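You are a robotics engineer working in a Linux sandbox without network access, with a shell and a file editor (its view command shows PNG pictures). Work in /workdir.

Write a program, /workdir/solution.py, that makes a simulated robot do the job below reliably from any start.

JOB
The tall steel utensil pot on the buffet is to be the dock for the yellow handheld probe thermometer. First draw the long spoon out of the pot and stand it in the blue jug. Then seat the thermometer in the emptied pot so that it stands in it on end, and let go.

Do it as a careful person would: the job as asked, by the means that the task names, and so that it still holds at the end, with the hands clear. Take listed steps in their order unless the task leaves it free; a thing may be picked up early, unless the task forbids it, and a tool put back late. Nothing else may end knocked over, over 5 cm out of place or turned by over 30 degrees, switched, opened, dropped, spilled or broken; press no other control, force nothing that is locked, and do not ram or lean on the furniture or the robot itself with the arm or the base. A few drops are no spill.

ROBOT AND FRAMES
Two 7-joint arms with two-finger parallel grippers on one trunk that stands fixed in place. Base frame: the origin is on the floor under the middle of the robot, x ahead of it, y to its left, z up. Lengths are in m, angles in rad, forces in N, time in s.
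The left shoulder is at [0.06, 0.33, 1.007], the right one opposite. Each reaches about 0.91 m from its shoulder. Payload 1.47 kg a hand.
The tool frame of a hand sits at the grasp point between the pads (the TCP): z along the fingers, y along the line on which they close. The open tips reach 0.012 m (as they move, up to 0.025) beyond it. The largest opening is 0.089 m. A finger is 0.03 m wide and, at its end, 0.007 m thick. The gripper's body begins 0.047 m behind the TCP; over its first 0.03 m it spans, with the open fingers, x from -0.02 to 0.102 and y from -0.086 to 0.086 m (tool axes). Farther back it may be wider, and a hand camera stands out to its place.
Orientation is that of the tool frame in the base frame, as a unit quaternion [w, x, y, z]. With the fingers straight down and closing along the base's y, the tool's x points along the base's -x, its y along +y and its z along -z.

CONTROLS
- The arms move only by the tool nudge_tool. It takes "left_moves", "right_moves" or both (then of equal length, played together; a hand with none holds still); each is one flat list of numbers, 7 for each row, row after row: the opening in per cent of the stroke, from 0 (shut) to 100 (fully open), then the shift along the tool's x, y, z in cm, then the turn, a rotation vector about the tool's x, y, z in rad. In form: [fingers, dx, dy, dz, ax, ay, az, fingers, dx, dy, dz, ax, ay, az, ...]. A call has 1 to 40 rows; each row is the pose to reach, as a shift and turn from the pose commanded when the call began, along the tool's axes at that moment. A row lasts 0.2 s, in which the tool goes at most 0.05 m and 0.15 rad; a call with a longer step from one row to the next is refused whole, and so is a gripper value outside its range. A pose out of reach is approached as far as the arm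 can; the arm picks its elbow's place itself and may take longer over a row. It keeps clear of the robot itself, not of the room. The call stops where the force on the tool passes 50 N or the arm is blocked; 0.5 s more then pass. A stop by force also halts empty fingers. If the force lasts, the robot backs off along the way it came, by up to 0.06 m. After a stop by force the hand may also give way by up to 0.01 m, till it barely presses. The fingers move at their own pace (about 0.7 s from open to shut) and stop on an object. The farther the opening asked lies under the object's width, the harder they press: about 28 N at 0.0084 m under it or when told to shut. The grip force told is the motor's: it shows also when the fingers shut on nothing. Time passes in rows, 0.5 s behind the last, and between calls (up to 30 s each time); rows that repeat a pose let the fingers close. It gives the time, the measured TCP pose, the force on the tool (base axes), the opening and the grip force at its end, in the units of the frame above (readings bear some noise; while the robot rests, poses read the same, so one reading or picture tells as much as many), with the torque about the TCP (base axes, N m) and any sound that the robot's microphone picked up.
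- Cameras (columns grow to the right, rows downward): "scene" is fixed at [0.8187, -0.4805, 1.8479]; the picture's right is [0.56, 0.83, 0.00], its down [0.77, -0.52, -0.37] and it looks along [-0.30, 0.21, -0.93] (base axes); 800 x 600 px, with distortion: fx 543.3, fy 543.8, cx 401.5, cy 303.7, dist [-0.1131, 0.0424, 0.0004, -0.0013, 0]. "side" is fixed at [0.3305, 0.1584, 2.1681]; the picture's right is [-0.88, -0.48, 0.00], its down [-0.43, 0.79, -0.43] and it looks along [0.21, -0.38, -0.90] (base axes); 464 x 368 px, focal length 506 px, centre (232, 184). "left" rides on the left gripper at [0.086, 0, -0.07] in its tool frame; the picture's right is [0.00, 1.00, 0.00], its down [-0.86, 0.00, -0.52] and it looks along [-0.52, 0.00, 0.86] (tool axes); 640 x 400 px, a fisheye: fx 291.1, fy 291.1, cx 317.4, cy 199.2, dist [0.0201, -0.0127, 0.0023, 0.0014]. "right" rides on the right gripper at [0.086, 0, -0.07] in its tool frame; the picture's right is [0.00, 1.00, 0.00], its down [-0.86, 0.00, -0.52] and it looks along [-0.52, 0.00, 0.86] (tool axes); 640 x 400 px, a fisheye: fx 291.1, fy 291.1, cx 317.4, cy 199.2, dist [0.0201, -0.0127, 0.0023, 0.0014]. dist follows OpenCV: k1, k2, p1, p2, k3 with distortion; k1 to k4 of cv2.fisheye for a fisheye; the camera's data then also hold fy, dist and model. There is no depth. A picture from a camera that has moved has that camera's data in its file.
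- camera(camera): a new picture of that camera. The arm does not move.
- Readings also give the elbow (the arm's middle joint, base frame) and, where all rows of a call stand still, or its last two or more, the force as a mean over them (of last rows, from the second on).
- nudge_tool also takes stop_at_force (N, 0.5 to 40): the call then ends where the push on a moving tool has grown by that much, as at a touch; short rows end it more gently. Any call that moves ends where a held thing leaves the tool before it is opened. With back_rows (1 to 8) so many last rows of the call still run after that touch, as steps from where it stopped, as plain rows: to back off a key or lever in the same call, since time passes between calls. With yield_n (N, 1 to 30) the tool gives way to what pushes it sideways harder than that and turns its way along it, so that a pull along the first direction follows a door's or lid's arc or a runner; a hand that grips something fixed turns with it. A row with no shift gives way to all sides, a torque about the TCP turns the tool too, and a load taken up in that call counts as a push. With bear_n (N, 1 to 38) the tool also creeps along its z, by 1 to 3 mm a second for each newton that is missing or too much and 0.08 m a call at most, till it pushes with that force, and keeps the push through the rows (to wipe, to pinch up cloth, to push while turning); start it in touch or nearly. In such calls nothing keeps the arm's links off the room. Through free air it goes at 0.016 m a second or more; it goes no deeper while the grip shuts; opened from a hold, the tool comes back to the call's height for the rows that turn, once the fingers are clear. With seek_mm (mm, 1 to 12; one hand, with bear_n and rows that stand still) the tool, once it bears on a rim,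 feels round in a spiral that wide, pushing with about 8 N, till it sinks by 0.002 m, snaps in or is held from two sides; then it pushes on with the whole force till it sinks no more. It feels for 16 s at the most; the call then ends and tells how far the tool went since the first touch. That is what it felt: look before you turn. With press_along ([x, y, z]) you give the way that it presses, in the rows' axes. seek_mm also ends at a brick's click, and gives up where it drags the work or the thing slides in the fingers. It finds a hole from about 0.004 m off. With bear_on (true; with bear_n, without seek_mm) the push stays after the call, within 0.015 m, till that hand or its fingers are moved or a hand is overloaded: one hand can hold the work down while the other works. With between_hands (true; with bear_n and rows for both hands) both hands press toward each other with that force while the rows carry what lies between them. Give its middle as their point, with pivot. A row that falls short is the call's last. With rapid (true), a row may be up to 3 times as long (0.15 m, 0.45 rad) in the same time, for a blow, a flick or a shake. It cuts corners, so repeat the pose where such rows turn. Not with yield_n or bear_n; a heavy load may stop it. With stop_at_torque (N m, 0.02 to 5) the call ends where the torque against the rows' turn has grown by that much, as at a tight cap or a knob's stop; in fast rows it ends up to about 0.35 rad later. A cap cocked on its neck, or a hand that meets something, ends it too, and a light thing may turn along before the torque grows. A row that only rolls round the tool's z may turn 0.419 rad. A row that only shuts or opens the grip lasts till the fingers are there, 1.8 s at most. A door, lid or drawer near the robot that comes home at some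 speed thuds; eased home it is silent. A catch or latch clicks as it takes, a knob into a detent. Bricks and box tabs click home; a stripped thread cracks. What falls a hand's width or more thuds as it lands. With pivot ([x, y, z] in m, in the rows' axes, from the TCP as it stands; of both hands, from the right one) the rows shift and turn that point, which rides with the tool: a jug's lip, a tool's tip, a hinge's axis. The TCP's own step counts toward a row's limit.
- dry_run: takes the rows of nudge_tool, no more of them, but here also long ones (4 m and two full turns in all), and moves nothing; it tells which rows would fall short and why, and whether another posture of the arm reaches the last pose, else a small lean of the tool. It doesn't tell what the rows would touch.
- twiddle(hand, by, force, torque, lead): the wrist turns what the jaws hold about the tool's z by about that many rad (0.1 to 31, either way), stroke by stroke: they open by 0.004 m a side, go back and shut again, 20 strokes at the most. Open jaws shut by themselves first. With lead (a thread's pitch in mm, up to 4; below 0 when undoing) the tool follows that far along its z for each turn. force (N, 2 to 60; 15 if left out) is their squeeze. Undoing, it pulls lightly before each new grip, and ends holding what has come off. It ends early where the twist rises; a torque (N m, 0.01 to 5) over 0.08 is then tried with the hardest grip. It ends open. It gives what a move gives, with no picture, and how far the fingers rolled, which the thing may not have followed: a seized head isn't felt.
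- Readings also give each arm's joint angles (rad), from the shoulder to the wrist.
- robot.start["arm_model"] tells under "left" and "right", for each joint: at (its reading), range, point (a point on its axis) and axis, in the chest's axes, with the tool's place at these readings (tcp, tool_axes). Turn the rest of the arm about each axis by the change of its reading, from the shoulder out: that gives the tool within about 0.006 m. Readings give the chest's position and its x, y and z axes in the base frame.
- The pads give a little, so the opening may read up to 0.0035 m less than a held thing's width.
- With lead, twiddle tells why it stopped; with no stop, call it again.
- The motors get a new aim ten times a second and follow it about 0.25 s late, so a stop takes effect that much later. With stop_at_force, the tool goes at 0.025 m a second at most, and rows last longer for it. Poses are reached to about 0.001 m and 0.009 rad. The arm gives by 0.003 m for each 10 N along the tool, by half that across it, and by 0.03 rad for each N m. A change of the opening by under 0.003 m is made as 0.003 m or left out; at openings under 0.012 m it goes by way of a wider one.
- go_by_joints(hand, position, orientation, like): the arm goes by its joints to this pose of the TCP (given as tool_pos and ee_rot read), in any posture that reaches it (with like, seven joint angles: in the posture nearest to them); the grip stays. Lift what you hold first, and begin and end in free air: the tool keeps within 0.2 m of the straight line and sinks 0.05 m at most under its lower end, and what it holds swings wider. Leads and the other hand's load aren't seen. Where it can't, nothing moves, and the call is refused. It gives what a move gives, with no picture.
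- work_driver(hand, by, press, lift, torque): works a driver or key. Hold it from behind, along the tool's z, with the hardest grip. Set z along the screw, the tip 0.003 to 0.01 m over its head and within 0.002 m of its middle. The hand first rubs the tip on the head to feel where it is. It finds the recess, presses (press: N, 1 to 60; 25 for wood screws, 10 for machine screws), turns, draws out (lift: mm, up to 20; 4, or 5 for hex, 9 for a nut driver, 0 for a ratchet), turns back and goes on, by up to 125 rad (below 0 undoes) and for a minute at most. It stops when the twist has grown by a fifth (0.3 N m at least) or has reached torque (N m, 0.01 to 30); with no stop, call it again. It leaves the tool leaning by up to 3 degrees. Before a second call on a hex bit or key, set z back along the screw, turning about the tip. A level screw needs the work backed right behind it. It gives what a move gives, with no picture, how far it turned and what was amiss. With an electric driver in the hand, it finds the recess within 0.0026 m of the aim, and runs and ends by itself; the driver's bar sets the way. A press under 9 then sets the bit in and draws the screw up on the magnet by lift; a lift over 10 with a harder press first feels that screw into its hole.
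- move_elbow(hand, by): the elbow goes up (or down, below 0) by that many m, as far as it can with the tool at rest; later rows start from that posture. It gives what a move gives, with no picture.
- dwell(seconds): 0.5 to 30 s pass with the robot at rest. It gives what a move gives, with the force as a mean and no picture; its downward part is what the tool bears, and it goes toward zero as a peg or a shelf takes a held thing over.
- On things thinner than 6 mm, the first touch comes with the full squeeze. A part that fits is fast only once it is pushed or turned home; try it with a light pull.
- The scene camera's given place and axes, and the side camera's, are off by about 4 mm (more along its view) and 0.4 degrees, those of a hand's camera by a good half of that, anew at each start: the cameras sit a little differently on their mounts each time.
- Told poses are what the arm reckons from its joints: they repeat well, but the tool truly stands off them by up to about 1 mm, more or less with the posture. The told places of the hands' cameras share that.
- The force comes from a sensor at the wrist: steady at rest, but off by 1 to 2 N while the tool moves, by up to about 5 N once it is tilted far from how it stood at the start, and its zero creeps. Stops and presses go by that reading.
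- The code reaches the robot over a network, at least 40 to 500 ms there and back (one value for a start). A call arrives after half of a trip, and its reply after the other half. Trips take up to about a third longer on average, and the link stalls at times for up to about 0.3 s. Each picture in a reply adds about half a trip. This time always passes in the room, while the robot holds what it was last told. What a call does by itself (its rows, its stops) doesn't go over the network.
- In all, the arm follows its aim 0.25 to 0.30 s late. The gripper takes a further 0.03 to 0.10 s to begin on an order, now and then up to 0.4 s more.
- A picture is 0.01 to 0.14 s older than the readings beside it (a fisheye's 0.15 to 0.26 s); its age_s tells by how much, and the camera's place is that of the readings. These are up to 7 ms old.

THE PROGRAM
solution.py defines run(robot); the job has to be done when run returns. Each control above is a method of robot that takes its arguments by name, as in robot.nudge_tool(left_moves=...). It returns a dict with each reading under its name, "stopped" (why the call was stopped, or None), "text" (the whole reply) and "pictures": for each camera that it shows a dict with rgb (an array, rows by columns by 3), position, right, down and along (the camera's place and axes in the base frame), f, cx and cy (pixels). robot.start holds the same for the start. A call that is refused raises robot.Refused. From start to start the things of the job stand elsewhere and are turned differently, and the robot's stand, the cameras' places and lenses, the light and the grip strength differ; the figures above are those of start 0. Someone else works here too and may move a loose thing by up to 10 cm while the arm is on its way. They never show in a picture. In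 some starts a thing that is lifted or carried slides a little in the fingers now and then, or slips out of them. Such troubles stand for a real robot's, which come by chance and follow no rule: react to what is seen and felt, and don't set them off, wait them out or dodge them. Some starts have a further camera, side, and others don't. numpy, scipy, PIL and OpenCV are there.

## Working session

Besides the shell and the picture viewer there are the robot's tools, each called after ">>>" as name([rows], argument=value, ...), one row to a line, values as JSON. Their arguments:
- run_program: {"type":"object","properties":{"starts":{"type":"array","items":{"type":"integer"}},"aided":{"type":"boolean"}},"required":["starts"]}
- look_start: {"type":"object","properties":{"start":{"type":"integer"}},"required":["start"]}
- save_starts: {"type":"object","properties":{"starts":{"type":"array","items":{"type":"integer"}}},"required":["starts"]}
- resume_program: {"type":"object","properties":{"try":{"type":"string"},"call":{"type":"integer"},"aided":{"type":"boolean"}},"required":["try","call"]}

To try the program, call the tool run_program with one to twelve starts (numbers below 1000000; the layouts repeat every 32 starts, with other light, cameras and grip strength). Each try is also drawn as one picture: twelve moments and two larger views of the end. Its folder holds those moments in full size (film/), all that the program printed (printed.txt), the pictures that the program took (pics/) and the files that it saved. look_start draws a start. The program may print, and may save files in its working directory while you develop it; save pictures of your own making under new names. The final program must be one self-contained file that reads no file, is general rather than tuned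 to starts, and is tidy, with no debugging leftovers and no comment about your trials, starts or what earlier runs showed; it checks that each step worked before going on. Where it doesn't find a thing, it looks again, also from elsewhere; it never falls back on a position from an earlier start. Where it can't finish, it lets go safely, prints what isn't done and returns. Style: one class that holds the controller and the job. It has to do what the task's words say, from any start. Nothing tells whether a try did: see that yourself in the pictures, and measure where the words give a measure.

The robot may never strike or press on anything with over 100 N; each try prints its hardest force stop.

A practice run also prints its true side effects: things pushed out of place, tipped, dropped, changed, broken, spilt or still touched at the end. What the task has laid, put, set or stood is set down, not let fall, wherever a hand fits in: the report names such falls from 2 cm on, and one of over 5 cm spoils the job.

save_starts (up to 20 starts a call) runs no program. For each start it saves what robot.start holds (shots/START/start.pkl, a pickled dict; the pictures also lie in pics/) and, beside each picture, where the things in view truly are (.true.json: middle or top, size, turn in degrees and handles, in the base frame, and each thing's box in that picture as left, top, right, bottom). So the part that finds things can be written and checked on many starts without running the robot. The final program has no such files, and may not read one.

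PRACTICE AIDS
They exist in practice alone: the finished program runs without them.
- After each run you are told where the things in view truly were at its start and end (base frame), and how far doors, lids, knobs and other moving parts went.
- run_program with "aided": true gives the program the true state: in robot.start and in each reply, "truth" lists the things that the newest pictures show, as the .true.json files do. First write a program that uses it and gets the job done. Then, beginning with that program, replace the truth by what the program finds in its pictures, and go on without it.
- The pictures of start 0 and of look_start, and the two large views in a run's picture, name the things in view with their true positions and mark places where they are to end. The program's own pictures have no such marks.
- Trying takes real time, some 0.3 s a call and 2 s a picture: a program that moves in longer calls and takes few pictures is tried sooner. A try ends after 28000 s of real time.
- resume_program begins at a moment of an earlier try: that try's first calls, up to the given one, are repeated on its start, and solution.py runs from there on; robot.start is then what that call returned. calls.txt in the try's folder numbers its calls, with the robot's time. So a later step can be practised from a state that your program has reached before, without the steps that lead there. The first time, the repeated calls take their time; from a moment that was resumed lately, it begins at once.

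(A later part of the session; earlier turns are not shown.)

View /workdir/dev/m1.png

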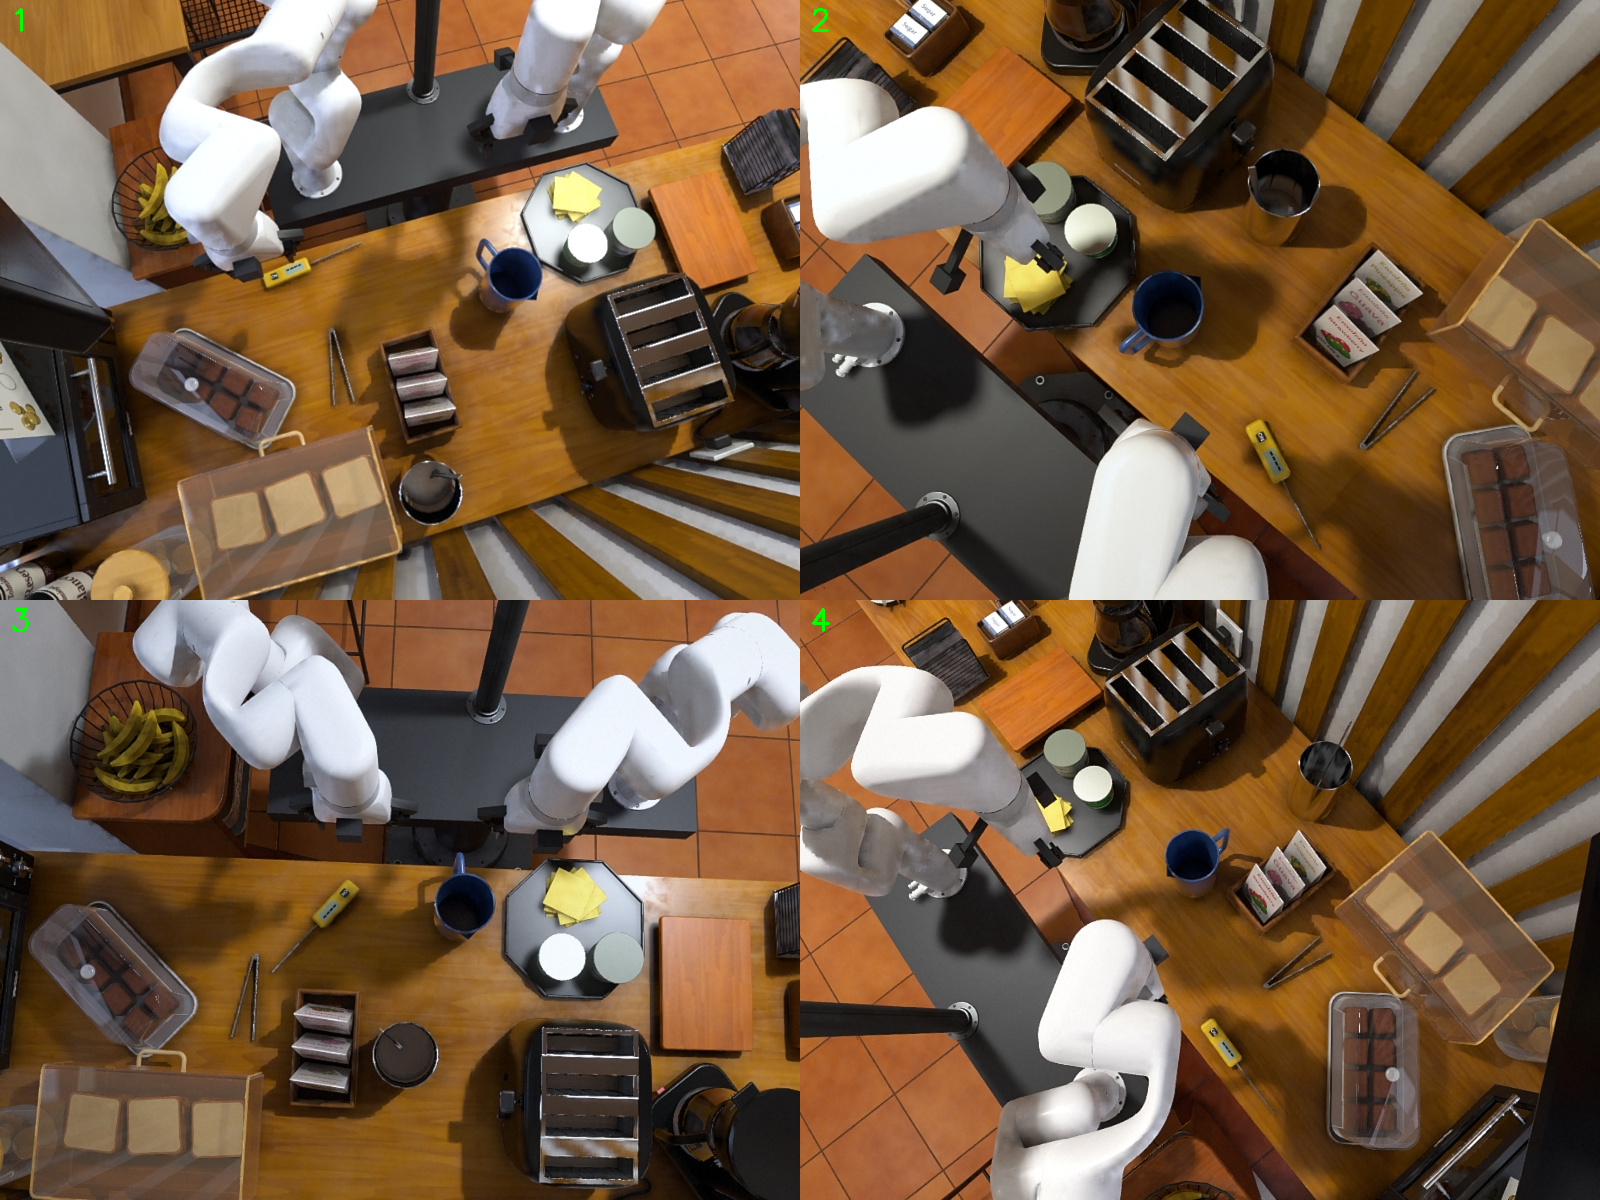

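```bash
cd /workdir; python3 - <<'E'
import json,glob,os
seen={}
for s in sorted(int(os.path.basename(d)) for d in glob.glob('shots/*')):
    T={}
    for f in glob.glob(f'shots/{s}/pics/*.true.json'):
        for t in json.load(open(f))['things']: T[t['name']]=t; seen[t['name']]=t
    print(s,[ {k:v for k,v in T[n].items() if k not in('box',)} for n in ['spare jug','thermometer button'] if n in T])
for k,v in seen.items(): print(v)
E
```

```text
0 []
1 [{'name': 'spare jug', 'top': [0.504, -0.021, 0.905], 'size': [0.063, 0.063], 'yaw': 20.0}, {'name': 'thermometer button', 'centre': [0.345, -0.463, 0.921], 'handles': [[0.345, -0.463, 0.923]], 'moves': 'slides', 'axis': [0.0, 0.0, -1.0], 'now': -0.0, 'shut_open': [0.0, 0.003]}]
2 [{'name': 'spare jug', 'top': [0.446, -0.118, 0.905], 'size': [0.063, 0.063], 'yaw': -9.0}]
3 [{'name': 'spare jug', 'top': [0.395, -0.062, 0.905], 'size': [0.063, 0.063], 'yaw': 6.0}, {'name': 'thermometer button', 'centre': [0.363, -0.272, 0.921], 'handles': [[0.363, -0.272, 0.923]], 'moves': 'slides', 'axis': [0.0, 0.0, -1.0], 'now': -0.0, 'shut_open': [0.0, 0.003]}]
4 [{'name': 'spare jug', 'top': [0.515, -0.11, 0.905], 'size': [0.063, 0.063], 'yaw': -178.0}, {'name': 'thermometer button', 'centre': [0.347, -0.382, 0.921], 'handles': [[0.347, -0.382, 0.923]], 'moves': 'slides', 'axis': [0.0, 0.0, -1.0], 'now': -0.0, 'shut_open': [0.0, 0.003]}]
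5 [{'name': 'spare jug', 'top': [0.518, -0.107, 0.905], 'size': [0.063, 0.063], 'yaw': 122.0}, {'name': 'thermometer button', 'centre': [0.283, -0.575, 0.921], 'handles': [[0.283, -0.575, 0.923]], 'moves': 'slides', 'axis': [0.0, 0.0, -1.0], 'now': -0.0, 'shut_open': [0.0, 0.003]}]
6 [{'name': 'thermometer button', 'centre': [0.319, -0.467, 0.921], 'handles': [[0.319, -0.467, 0.923]], 'moves': 'slides', 'axis': [0.0, 0.0, -1.0], 'now': -0.0, 'shut_open': [0.0, 0.003]}]
7 [{'name': 'spare jug', 'top': [0.568, -0.185, 0.905], 'size': [0.063, 0.063], 'yaw': 6.0}, {'name': 'thermometer button', 'centre': [0.366, -0.386, 0.921], 'handles': [[0.366, -0.386, 0.923]], 'moves': 'slides', 'axis': [0.0, 0.0, -1.0], 'now': -0.0, 'shut_open': [0.0, 0.003]}]
8 [{'name': 'spare jug', 'top': [0.46, -0.113, 0.905], 'size': [0.063, 0.063], 'yaw': 124.0}, {'name': 'thermometer button', 'centre': [0.432, -0.437, 0.921], 'handles': [[0.432, -0.437, 0.923]], 'moves': 'slides', 'axis': [0.0, 0.0, -1.0], 'now': -0.0, 'shut_open': [0.0, 0.003]}]
10 [{'name': 'spare jug', 'top': [0.453, -0.207, 0.905], 'size': [0.063, 0.063], 'yaw': 12.0}, {'name': 'thermometer button', 'centre': [0.472, -0.405, 0.921], 'handles': [[0.472, -0.405, 0.923]], 'moves': 'slides', 'axis': [0.0, 0.0, -1.0], 'now': -0.0, 'shut_open': [0.0, 0.003]}]
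11 [{'name': 'spare jug', 'top': [0.515, -0.069, 0.905], 'size': [0.063, 0.063], 'yaw': 4.0}]
12 [{'name': 'spare jug', 'top': [0.526, -0.108, 0.905], 'size': [0.063, 0.063], 'yaw': 82.0}]
13 [{'name': 'spare jug', 'top': [0.42, -0.203, 0.905], 'size': [0.063, 0.063], 'yaw': -19.0}]
14 [{'name': 'spare jug', 'top': [0.441, -0.215, 0.905], 'size': [0.063, 0.063], 'yaw': -20.0}, {'name': 'thermometer button', 'centre': [0.352, -0.361, 0.921], 'handles': [[0.352, -0.361, 0.923]], 'moves': 'slides', 'axis': [0.0, 0.0, -1.0], 'now': -0.0, 'shut_open': [0.0, 0.003]}]
15 [{'name': 'spare jug', 'top': [0.461, -0.175, 0.905], 'size': [0.063, 0.063], 'yaw': -137.0}, {'name': 'thermometer button', 'centre': [0.354, -0.442, 0.921], 'handles': [[0.354, -0.442, 0.923]], 'moves': 'slides', 'axis': [0.0, 0.0, -1.0], 'now': -0.0, 'shut_open': [0.0, 0.003]}]
16 [{'name': 'spare jug', 'top': [0.433, -0.139, 0.905], 'size': [0.063, 0.063], 'yaw': -138.0}]
17 [{'name': 'spare jug', 'top': [0.462, -0.259, 0.905], 'size': [0.063, 0.063], 'yaw': 95.0}, {'name': 'thermometer button', 'centre': [0.37, -0.445, 0.921], 'handles': [[0.37, -0.445, 0.923]], 'moves': 'slides', 'axis': [0.0, 0.0, -1.0], 'now': -0.0, 'shut_open': [0.0, 0.003]}]
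18 [{'name': 'spare jug', 'top': [0.575, -0.157, 0.905], 'size': [0.063, 0.063], 'yaw': 15.0}, {'name': 'thermometer button', 'centre': [0.355, -0.514, 0.921], 'handles': [[0.355, -0.514, 0.923]], 'moves': 'slides', 'axis': [0.0, 0.0, -1.0], 'now': -0.0, 'shut_open': [0.0, 0.003]}]
19 [{'name': 'spare jug', 'top': [0.353, -0.119, 0.905], 'size': [0.063, 0.063], 'yaw': 137.0}, {'name': 'thermometer button', 'centre': [0.312, -0.461, 0.921], 'handles': [[0.312, -0.461, 0.923]], 'moves': 'slides', 'axis': [0.0, 0.0, -1.0], 'now': -0.0, 'shut_open': [0.0, 0.003]}]
{'name': 'long spoon', 'centre': [0.619, -0.108, 1.02], 'size': [0.024, 0.006, 0.235], 'yaw': -145.0, 'tilt': 9, 'foot_top_z': [0.902, 1.138], 'box': [12, 281, 57, 336]}
{'name': 'probe thermometer', 'centre': [0.292, -0.379, 0.909], 'size': [0.22, 0.032, 0.018], 'yaw': 103.0, 'tilt': 0, 'foot_top_z': [0.9, 0.918]}
{'name': 'utensil pot', 'top': [0.648, -0.088, 0.904], 'size': [0.074, 0.074], 'yaw': -165.0}
{'name': 'cheese slice', 'centre': [0.36, 0.054, 0.912], 'size': [0.075, 0.075, 0.003], 'yaw': -64.0, 'tilt': 0, 'foot_top_z': [0.911, 0.914]}
{'name': 'margarine tub lid', 'centre': [0.468, 0.019, 0.961], 'size': [0.084, 0.084, 0.004], 'yaw': -66.0, 'tilt': 0, 'foot_top_z': [0.959, 0.963], 'box': [324, 207, 388, 258]}
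{'name': 'cream cheese tub lid', 'centre': [0.468, 0.114, 0.981], 'size': [0.09, 0.09, 0.004], 'yaw': -75.0, 'tilt': 0, 'foot_top_z': [0.979, 0.983], 'box': [395, 214, 460, 269]}
{'name': 'margarine tub', 'centre': [0.468, 0.019, 0.933], 'size': [0.08, 0.078, 0.051], 'yaw': -66.0, 'tilt': 0, 'foot_top_z': [0.908, 0.959], 'box': [326, 191, 380, 224]}
{'name': 'cheese platter', 'centre': [0.408, 0.054, 0.908], 'size': [0.26, 0.26, 0.016], 'yaw': -90.0, 'tilt': 0, 'foot_top_z': [0.9, 0.916], 'box': [283, 78, 472, 250]}
{'name': 'cream cheese tub', 'centre': [0.418, 0.164, 0.943], 'size': [0.086, 0.083, 0.071], 'yaw': -75.0, 'tilt': 0, 'foot_top_z': [0.908, 0.979], 'box': [435, 113, 502, 188]}
{'name': 'enamel jug', 'centre': [0.37, -0.135, 0.975], 'size': [0.145, 0.1, 0.15], 'yaw': 137.0, 'tilt': 0, 'foot_top_z': [0.9, 1.05], 'box': [-17, 117, 53, 207]}
{'name': 'spare jug', 'top': [0.353, -0.119, 0.905], 'size': [0.063, 0.063], 'yaw': 137.0}
{'name': 'thermometer button', 'centre': [0.312, -0.461, 0.921], 'handles': [[0.312, -0.461, 0.923]], 'moves': 'slides', 'axis': [0.0, 0.0, -1.0], 'now': -0.0, 'shut_open': [0.0, 0.003]}
{'name': 'cake cover', 'centre': [0.536, -0.624, 0.984], 'size': [0.268, 0.128, 0.157], 'yaw': -132.0, 'tilt': 0, 'foot_top_z': [0.906, 1.063], 'handles': [[0.536, -0.624, 1.059]], 'box': [-17, 176, 97, 321]}
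{'name': 'bread tongs', 'centre': [0.506, -0.442, 0.907], 'size': [0.155, 0.026, 0.014], 'yaw': -5.0, 'tilt': 1, 'foot_top_z': [0.9, 0.914], 'box': [-7, 205, 3, 228]}
{'name': 'bread tongs arm', 'centre': [0.511, -0.423, 0.907], 'moves': 'turns', 'axis': [0.0, -0.01, -1.0], 'pivot': [0.435, -0.429, 0.9], 'now': -0.0, 'shut_open': [0.0, 14.0], 'box': [-5, 202, 2, 213]}
{'name': 'banana bread piece', 'centre': [0.456, -0.674, 0.925], 'size': [0.05, 0.042, 0.038], 'yaw': -136.0, 'tilt': 0, 'foot_top_z': [0.906, 0.944], 'box': [4, 188, 26, 218]}
{'name': 'jam pouch', 'centre': [0.593, -0.289, 0.977], 'size': [0.084, 0.044, 0.14], 'yaw': -96.0, 'tilt': 0, 'foot_top_z': [0.907, 1.047], 'box': [-9, 234, 39, 286]}
{'name': 'toaster lever', 'centre': [0.66, 0.068, 1.024], 'handles': [[0.66, -0.039, 1.063]], 'moves': 'slides', 'axis': [0.0, 0.0, -1.0], 'now': -0.0, 'shut_open': [0.0, 0.076], 'box': [241, 281, 261, 303]}
{'name': 'toaster', 'centre': [0.66, 0.086, 0.995], 'size': [0.27, 0.22, 0.19], 'yaw': 0.0, 'tilt': 0, 'foot_top_z': [0.9, 1.09], 'box': [256, 150, 440, 357]}
{'name': 'napkin wad', 'centre': [0.334, 0.608, 0.974], 'size': [0.016, 0.118, 0.133], 'yaw': -90.0, 'tilt': 0, 'foot_top_z': [0.908, 1.041], 'box': [437, 69, 504, 194]}
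{'name': 'napkin holder', 'centre': [0.334, 0.582, 0.97], 'size': [0.08, 0.13, 0.14], 'yaw': -90.0, 'tilt': 0, 'foot_top_z': [0.9, 1.04], 'box': [382, 59, 511, 194]}
{'name': 'sugar sachet', 'centre': [0.529, 0.551, 0.962], 'size': [0.06, 0.04, 0.005], 'yaw': -89.0, 'tilt': 0, 'foot_top_z': [0.96, 0.965], 'box': [386, 234, 427, 256]}
{'name': 'serving board', 'centre': [0.453, 0.39, 0.92], 'size': [0.168, 0.238, 0.04], 'yaw': -90.0, 'tilt': 0, 'foot_top_z': [0.9, 0.94], 'box': [212, 109, 346, 258]}
```

View /workdir/dev/m2.png

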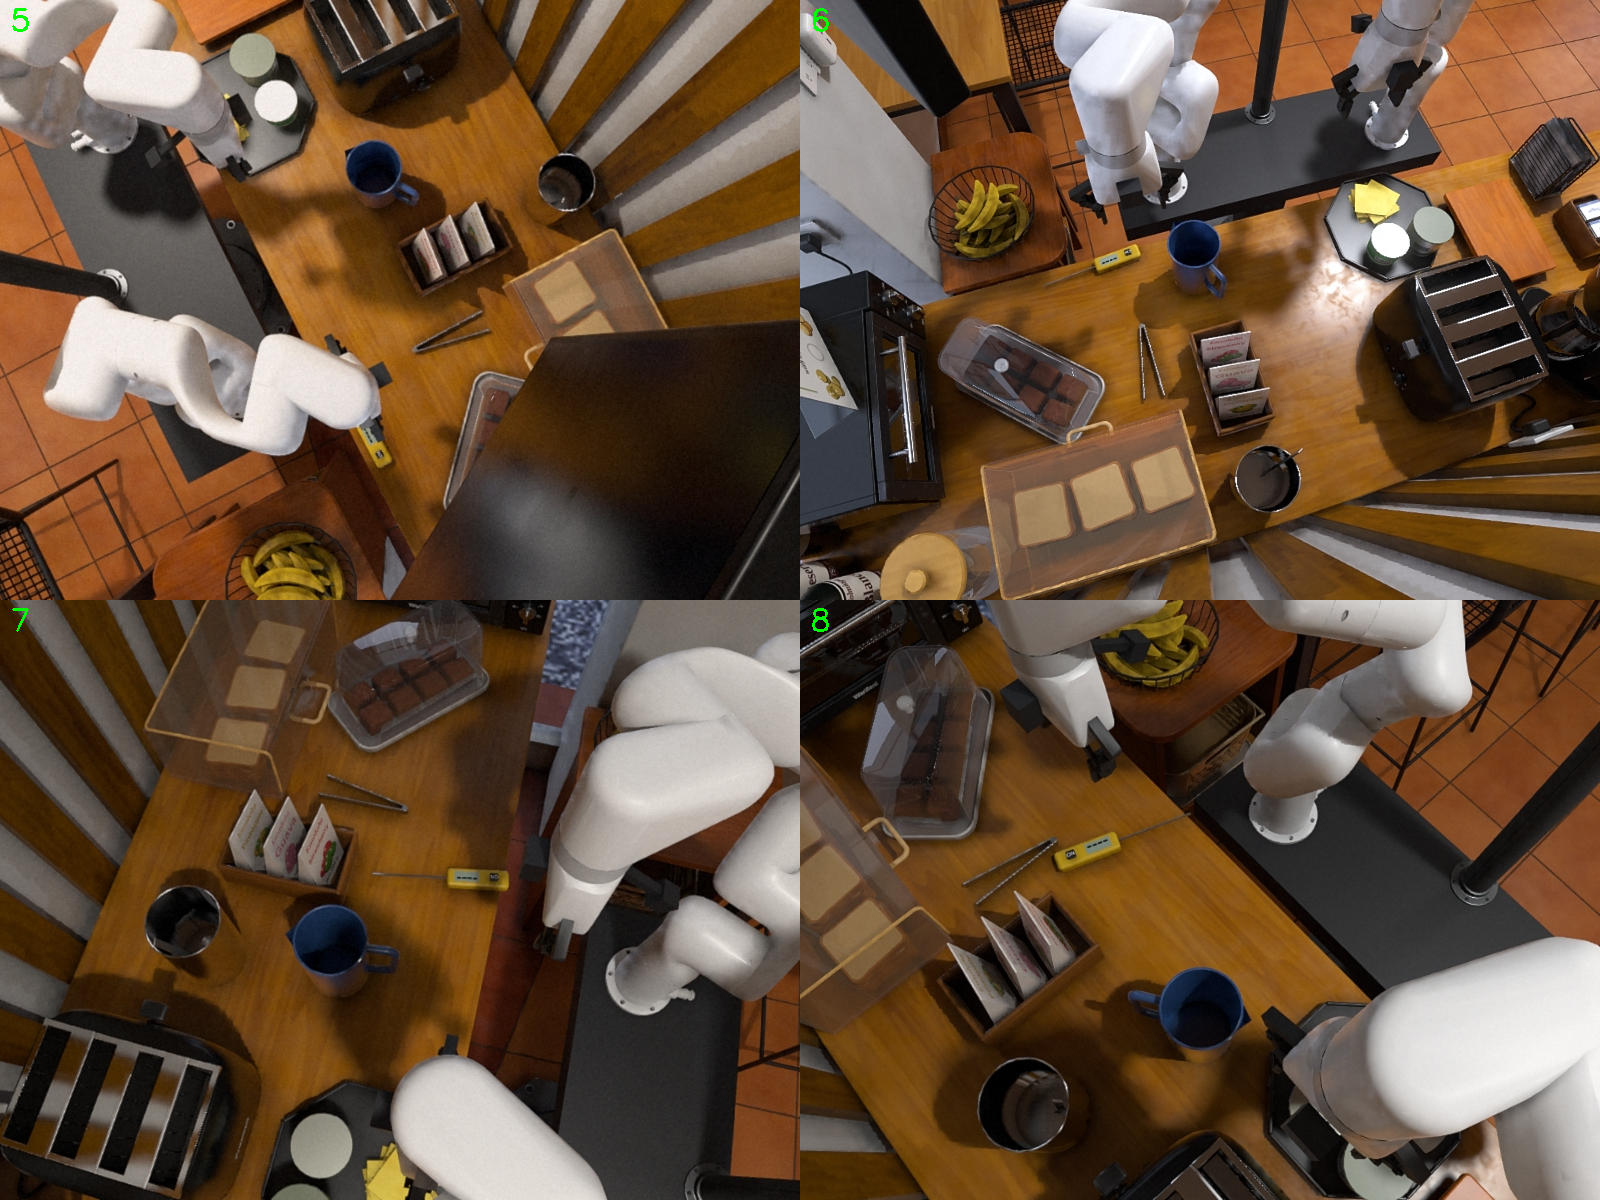

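View /workdir/dev/m3.png

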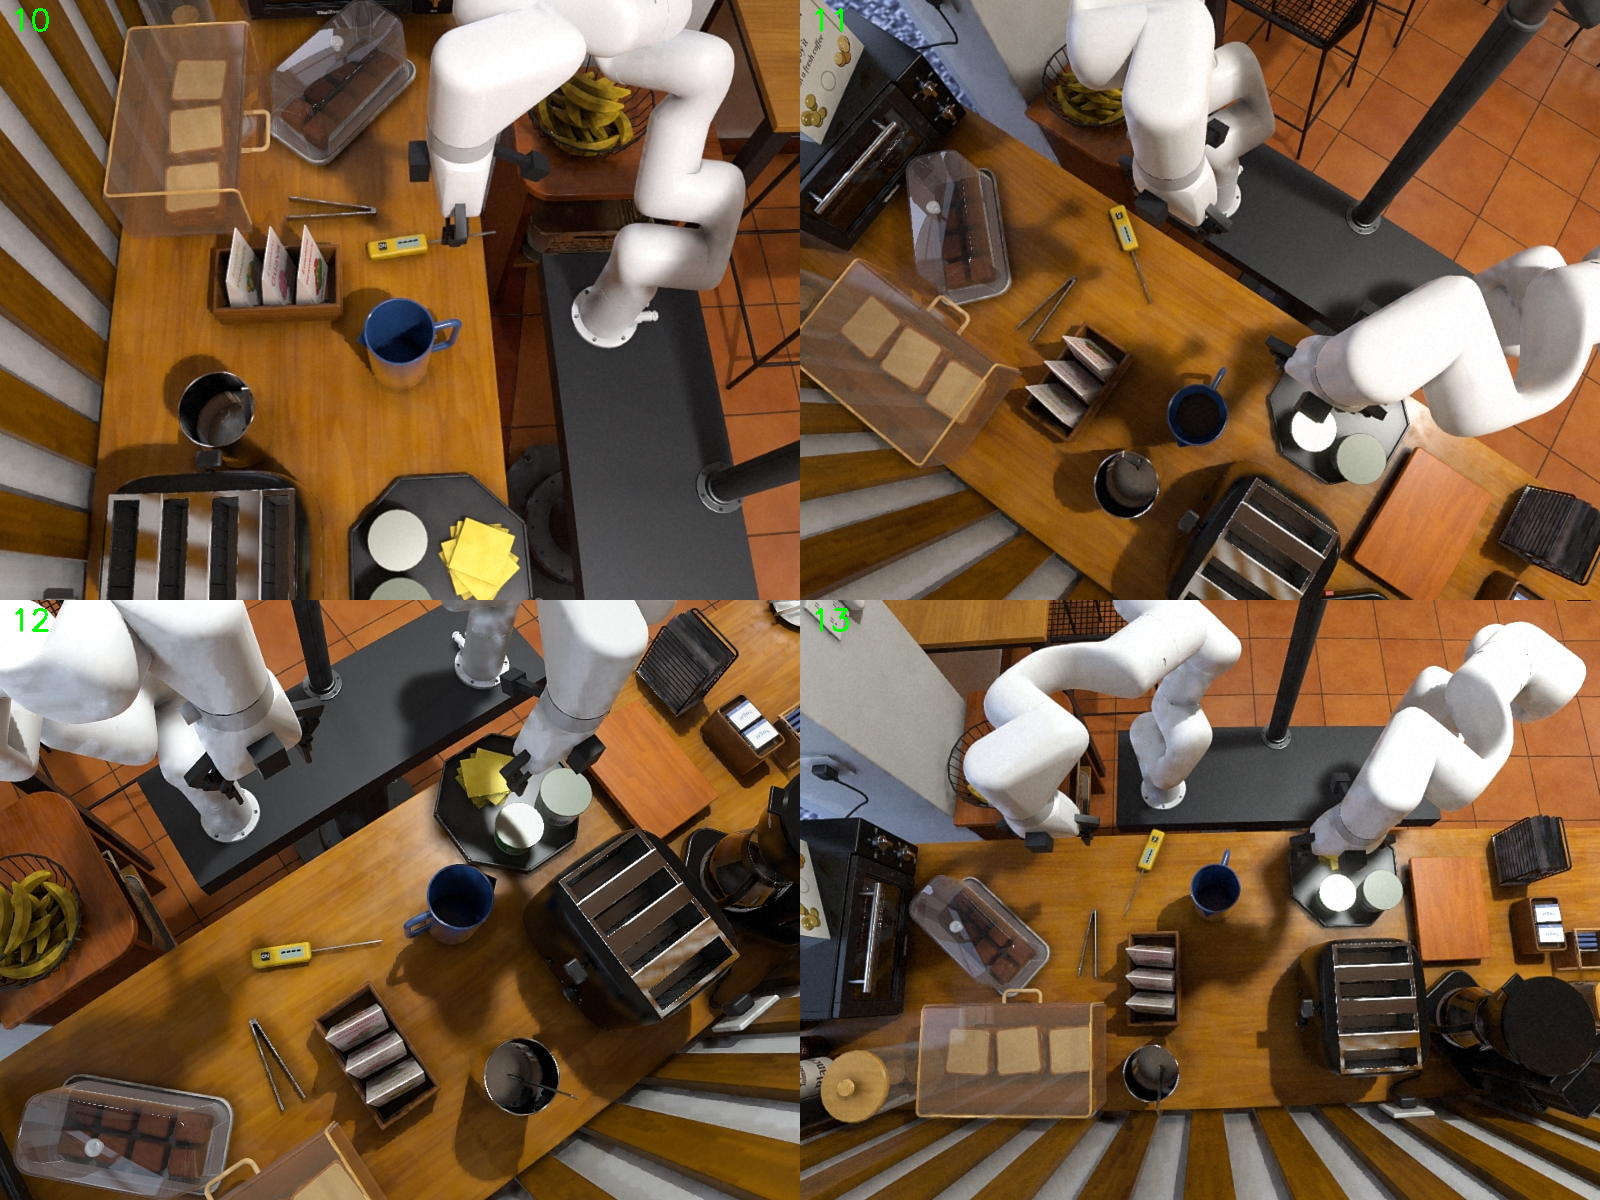

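```bash
cd /workdir; cat > solution.py <<'E'
import numpy as np, pickle, time
from scipy.spatial.transform import Rotation as Rot
def R_of(q): return Rot.from_quat([q[1],q[2],q[3],q[0]]).as_matrix()
def q_of(R):
    q=Rot.from_matrix(R).as_quat(); return [float(q[3]),float(q[0]),float(q[1]),float(q[2])]
def frame(az,p):
    h=np.array([np.cos(az),np.sin(az),0]);u=np.array([0,0,1.])
    z=h*np.sin(p)-u*np.cos(p); x=h*np.cos(p)+u*np.sin(p)
    return np.column_stack([x,np.cross(z,x),z])
class C:
    def __init__(s,r): s.r=r; s.last=r.start
    def pose(s,h): return np.array(s.last[h+'_tool_pos']),R_of(s.last[h+'_ee_rot'])
    def rows(s,h,p,R,g):
        p0,R0=s.pose(h); d=R0.T@(np.array(p)-p0); w=Rot.from_matrix(R0.T@R).as_rotvec()
        n=int(max(1,np.ceil(np.linalg.norm(d)/0.04),np.ceil(np.linalg.norm(w)/0.13)))
        return [float(v) for i in range(1,n+1) for v in [g,*(d*100*i/n),*(w*i/n)]]
    def move(s,h,p,R,g=100):
        rows=s.rows(h,p,R,g)
        d=s.r.dry_run(**{h+'_moves':rows}); print('DRY',{k:v for k,v in d.items() if k!='truth'})
        s.last=s.r.nudge_tool(**{h+'_moves':rows}); print('MOVE',s.last['stopped'],s.last['time_s'],s.last[h+'_tool_pos'],s.last[h+'_joint angles'],list(s.last['pictures']))
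def run(robot):
    c=C(robot)
    T={t['name']:t for t in (robot.start['truth']['things'] if isinstance(robot.start['truth'],dict) else robot.start['truth'])}
    print(list(T))
    p,R=c.pose('left'); c.move('left',[0.33,0.35,1.3],R)
    print(c.last['text'])
    pot=np.array(T['utensil pot']['top'])
    p,R=c.pose('right'); c.move('right',[0.36,-0.33,1.3],R)
    c.last=robot.go_by_joints(hand='right',position=[0.45,-0.33,1.3],orientation=q_of(frame(0,0.3)),like=[0,-0.3,0,1.5,0,1.5,0])
    print(c.last['text'])
    P=[]
    def pic(cam):
        r=robot.camera(camera=cam); P.append(r); print(list(r))
    pic('right'); pic('scene')
    c.move('right',pot+[-0.12,0,0.30],frame(0,0.9)); pic('right')
    c.move('right',pot+[-0.08,0,0.24],frame(0,1.1)); pic('right')
    c.move('right',pot+[-0.06,0.06,0.24],frame(-0.3,1.1)); pic('right')
    c.move('right',pot+[-0.06,-0.06,0.24],frame(0.5,1.1),0); pic('right'); pic('scene'); pic('side')
    d=robot.dry_run(right_moves=c.rows('right',pot+[0,0,0.45],frame(0,0.3),100)); print(d['text'])
    c.move('right',pot+[-0.2,0,0.33],frame(0,0.9))
    th=T['probe thermometer']
    c.move('right',np.array(th['centre'])+[0,0,0.25],frame(0,0)); pic('right')
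    y=np.radians(th['yaw']); d=np.array([np.cos(y),np.sin(y),0])
    c.move('right',np.array(th['centre'])-0.08*d+[0,0,0.10],frame(y+np.pi,0)); pic('right')
    pickle.dump(P,open('P.pkl','wb'))
E
```

```text
(no output)
```

>>> run_program(starts=[0], aided=true)

```text
start 0: the program ran to its end; ended at 26 s after 30 calls; force stops 0; side effects: none; picture: runs/002_start0/film.png
truly, at the start (base frame, m): long spoon middle [0.845, -0.312, 1.02], turned 61.0 degrees; probe thermometer middle [0.417, -0.415, 0.909], turned 140.0 degrees; utensil pot top [0.828, -0.343, 0.904], turned 41.0 degrees; cheese slice middle [0.349, 0.039, 0.927], turned 66.0 degrees; cheese slice middle [0.351, 0.037, 0.918], turned -12.0 degrees; cheese slice middle [0.349, 0.059, 0.924], turned 40.0 degrees; cheese slice middle [0.361, 0.05, 0.921], turned 14.0 degrees; margarine tub lid middle [0.468, 0.019, 0.961], turned -66.0 degrees; cheese slice middle [0.353, 0.037, 0.909], turned -90.0 degrees; cheese slice middle [0.347, 0.057, 0.915], turned -38.0 degrees; cheese slice middle [0.36, 0.054, 0.912], turned -64.0 degrees; cream cheese tub lid middle [0.468, 0.114, 0.981], turned -75.0 degrees; margarine tub middle [0.468, 0.019, 0.933], turned -66.0 degrees; cheese platter middle [0.408, 0.054, 0.908], turned -90.0 degrees; cream cheese tub middle [0.468, 0.114, 0.943], turned -75.0 degrees; enamel jug middle [0.615, -0.153, 0.975], turned 174.0 degrees
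truly, at the end (base frame, m): long spoon middle [0.845, -0.312, 1.02], turned 61.0 degrees; spare jug top [0.592, -0.151, 0.905], turned 174.0 degrees; probe thermometer middle [0.417, -0.415, 0.909], turned 140.0 degrees; utensil pot top [0.828, -0.343, 0.904], turned 41.0 degrees; thermometer button middle [0.482, -0.47, 0.921], slid to -0.0 (shut 0.0, open 0.003); bread tongs arm middle [0.561, -0.523, 0.907], turned to -0.0 degrees (shut 0.0, open 14.0); bread tongs middle [0.556, -0.542, 0.907], turned -5.0 degrees; jam pouch middle [0.591, -0.388, 0.977], turned -96.0 degrees; jam pouch middle [0.643, -0.388, 0.977], turned -96.0 degrees; wooden caddy middle [0.641, -0.388, 0.93], turned -90.0 degrees; jam pouch middle [0.695, -0.388, 0.977], turned -96.0 degrees; banana bread piece middle [0.577, -0.69, 0.925], turned -131.0 degrees; banana bread piece middle [0.537, -0.735, 0.925], turned -135.0 degrees; banana bread piece middle [0.615, -0.725, 0.925], turned -127.0 degrees; cake cover middle [0.536, -0.774, 0.984], turned -132.0 degrees; banana bread piece middle [0.496, -0.779, 0.925], turned -133.0 degrees
truly, parts that move: thermometer button slides from 0 (shut) to 3 (open) mm: -0 at the start, -0 to -0 on the way, -0 at the end; toaster browning dial turns from 0 (shut) to 250 (open) degrees: 100 at the start, 100 to 100 on the way, 100 at the end; toaster cancel button slides from 0 (shut) to 2 (open) mm: -0 at the start, -0 to -0 on the way, -0 at the end; toaster lever slides from 0 (shut) to 76 (open) mm: -0 at the start, -0 to -0 on the way, -0 at the end; bread box lid turns from 0 (shut) to 88 (open) degrees: -0 at the start, -0 to -0 on the way, -0 at the end; bread tongs arm turns from 0 (shut) to 14 (open) degrees: -0 at the start, -0 to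 -0 on the way, -0 at the end
1, -0.208, 2.162, -2.941]
left_elbow: [0.015, 0.397, 1.294]
right_tool_pos: [0.4498, -0.3293, 1.2998]
right_ee_rot: [-0.001, 0.989, 0.001, 0.15]
right_ft_force: [0.4, -0.5, 0.2]
right_ft_torque: [0.06, 0.07, 0.02]
right_finger_gap: 0.0888
right_grasp_force: 0.0
right_joint angles: [0.016, -0.302, -0.01, 1.452, -0.002, 1.689, 0.002]
right_elbow: [0.0229, -0.3309, 1.3021]
chest position: [0.0001, 0.0, 1.0069]
chest axes: [[1.0, 0.0, 0.0], [0.0, 1.0, 0.0], [0.0, 0.0, 1.0]]
['stopped', 'text', 'taken', 'truth', 'pictures']
['stopped', 'text', 'taken', 'truth', 'pictures']
DRY {'stopped': None, 'text': 'every row is in reach', 'every row is in reach': '', 'pictures': {}}
MOVE None 10.9 [0.7078, -0.3436, 1.2057] [0.01, 0.014, -0.035, 1.778, 0.04, 0.452, -0.051] []
['stopped', 'text', 'taken', 'truth', 'pictures']
DRY {'stopped': None, 'text': 'every row is in reach', 'every row is in reach': '', 'pictures': {}}
MOVE None 12.3 [0.7487, -0.3441, 1.1425] [-0.033, 0.159, 0.038, 1.92, 0.192, -0.033, -0.195] []
['stopped', 'text', 'taken', 'truth', 'pictures']
DRY {'stopped': None, 'text': 'every row is in reach', 'every row is in reach': '', 'pictures': {}}
MOVE None 14.9 [0.7678, -0.2844, 1.1441] [0.97, 0.386, -1.031, 1.751, -0.52, 0.162, 0.93] []
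['stopped', 'text', 'taken', 'truth', 'pictures']
DRY {'stopped': None, 'text': 'every row is in reach', 'every row is in reach': '', 'pictures': {}}
MOVE None 18.2 [0.7673, -0.4005, 1.1431] [-1.023, 0.464, 1.019, 1.614, 0.646, 0.449, -1.211] []
['stopped', 'text', 'taken', 'truth', 'pictures']
['stopped', 'text', 'taken', 'truth', 'pictures']
['stopped', 'text', 'taken', 'truth', 'pictures']
right hand would fall short: row 4, 5, 6, 7, 8 (row 4: the arm is stretched; short by 0.006 m and 0.017 rad; no clear posture reaches the last pose from here)
DRY {'stopped': None, 'text': 'every row is in reach', 'every row is in reach': '', 'pictures': {}}
MOVE None 20.5 [0.6278, -0.345, 1.2333] [-1.187, -0.476, 0.923, 1.929, 0.794, 0.691, -0.546] []
DRY {'stopped': None, 'text': 'every row is in reach', 'every row is in reach': '', 'pictures': {}}
MOVE None 23.5 [0.418, -0.4148, 1.1604] [-1.244, -0.476, 0.712, 1.792, 0.305, 1.716, -0.545] []
['stopped', 'text', 'taken', 'truth', 'pictures']
DRY {'stopped': None, 'text': 'every row is in reach', 'every row is in reach': '', 'pictures': {}}
MOVE None 25.6 [0.4791, -0.4655, 1.0097] [-1.524, -0.295, 1.093, 2.044, 0.276, 1.246, 0.15] []
['stopped', 'text', 'taken', 'truth', 'pictures']
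```

```bash
cd /workdir; ls runs/002_start0 runs/002_start0/pics; head -c 1500 runs/002_start0/printed.txt; cat runs/002_start0/calls.txt | cut -c1-100 | head -12
cat > dev/mont.py <<'E'
import cv2,sys,numpy as np
def mont(files,out,cols=2,w=None):
    ims=[cv2.imread(f) if isinstance(f,str) else f for f in files]
    if w: ims=[cv2.resize(i,(w,int(i.shape[0]*w/i.shape[1])),interpolation=cv2.INTER_AREA if w<i.shape[1] else cv2.INTER_CUBIC) for i in ims]
    H=max(i.shape[0] for i in ims);W=max(i.shape[1] for i in ims)
    rows=-(-len(ims)//cols); M=np.zeros((rows*H,cols*W,3),np.uint8)
    for k,i in enumerate(ims): M[k//cols*H:k//cols*H+i.shape[0],k%cols*W:k%cols*W+i.shape[1]]=i
    cv2.imwrite(out,M)
if __name__=='__main__': mont(sys.argv[4:],sys.argv[1],int(sys.argv[2]),int(sys.argv[3]) or None)
E
python3 dev/mont.py dev/a.png 2 800 runs/002_start0/pics/*right.png
```

```text
runs/002_start0:
P.pkl
calls.txt
film
film.png
pics
printed.txt
solution.py

runs/002_start0/pics:
000_left.json
000_left.png
000_right.json
000_right.png
000_scene.json
000_scene.png
000_side.json
000_side.png
007_right.json
007_right.png
008_scene.json
008_scene.png
011_right.json
011_right.png
014_right.json
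014_right.png
018_right.json
018_right.png
021_right.json
021_right.png
022_scene.json
022_scene.png
023_side.json
023_side.png
030_right.json
030_right.png
033_right.json
033_right.png
['long spoon', 'probe thermometer', 'utensil pot', 'cheese slice', 'margarine tub lid', 'cream cheese tub lid', 'margarine tub', 'cheese platter', 'cream cheese tub', 'enamel jug']
DRY {'stopped': None, 'text': 'every row is in reach', 'every row is in reach': '', 'pictures': {}}
MOVE None 3.0 [0.3304, 0.3506, 1.301] [0.709, -0.426, -0.431, 1.36, -0.206, 2.162, -2.944] []
time_s: 3.0
left_tool_pos: [0.3304, 0.3506, 1.301]
left_ee_rot: [0.0, -0.001, 1.0, -0.001]
left_ft_force: [0.0, -0.2, 0.1]
left_ft_torque: [0.02, 0.01, -0.01]
left_finger_gap: 0.0888
left_grasp_force: 0.1
left_joint angles: [0.709, -0.426, -0.431, 1.36, -0.206, 2.162, -2.944]
left_elbow: [0.015, 0.397, 1.2939]
right_tool_pos: [0.28, -0.2743, 1.2206]
right_ee_rot: [0.0, 0.0, 1.0, 0.0]
right_ft_force: [0.2, 0.1, -0.1]
right_ft_torque: [-0.02, 0.03, -0.01]
right_finger_gap: 0.0888
right_grasp_force: 0.0
right_joint angles: [1.22, -0.801, -0.396, 1.836, -0.318, 2.046, -2.353]
right_elbow: [0.018, -0.5029, 1.246]
left joints allow a turn about the tool's z of: [1.047, -6.283]
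chest position: [0.0001, -0.0001, 1.0069]
chest axes: [[1.0, 0.0, 0.0], [0.0, 1.0, 0.0001], [0.0, -0.0001, 1.0]]
DRY {'stopped': None, 'text': 'every row is in reach', 'every row is in reach': '', 'pictures': {}}
MOVE None 4.5 [0.36, -0.3298, 1.2998] [1.337, -0.483, -0.712, 1.272, -0.386, 2.211, -2.695] []
time_s: 8.4
left_tool_pos: [0.3302, 0.35, 1.3005]
left_ee_rot: [0.0, -0.001, 1.0, 0.0]
left_ft_force: [0.1, 0.0, -0.1]
left_ft_torque: [01 0.1 s dry_run
2 3.0 s nudge_tool
3 3.1 s dry_run
4 4.5 s nudge_tool
5 8.4 s go_by_joints
6 8.5 s camera
7 8.6 s camera
8 8.8 s dry_run
9 10.9 s nudge_tool
10 11.0 s camera
11 11.1 s dry_run
12 12.3 s nudge_tool
```

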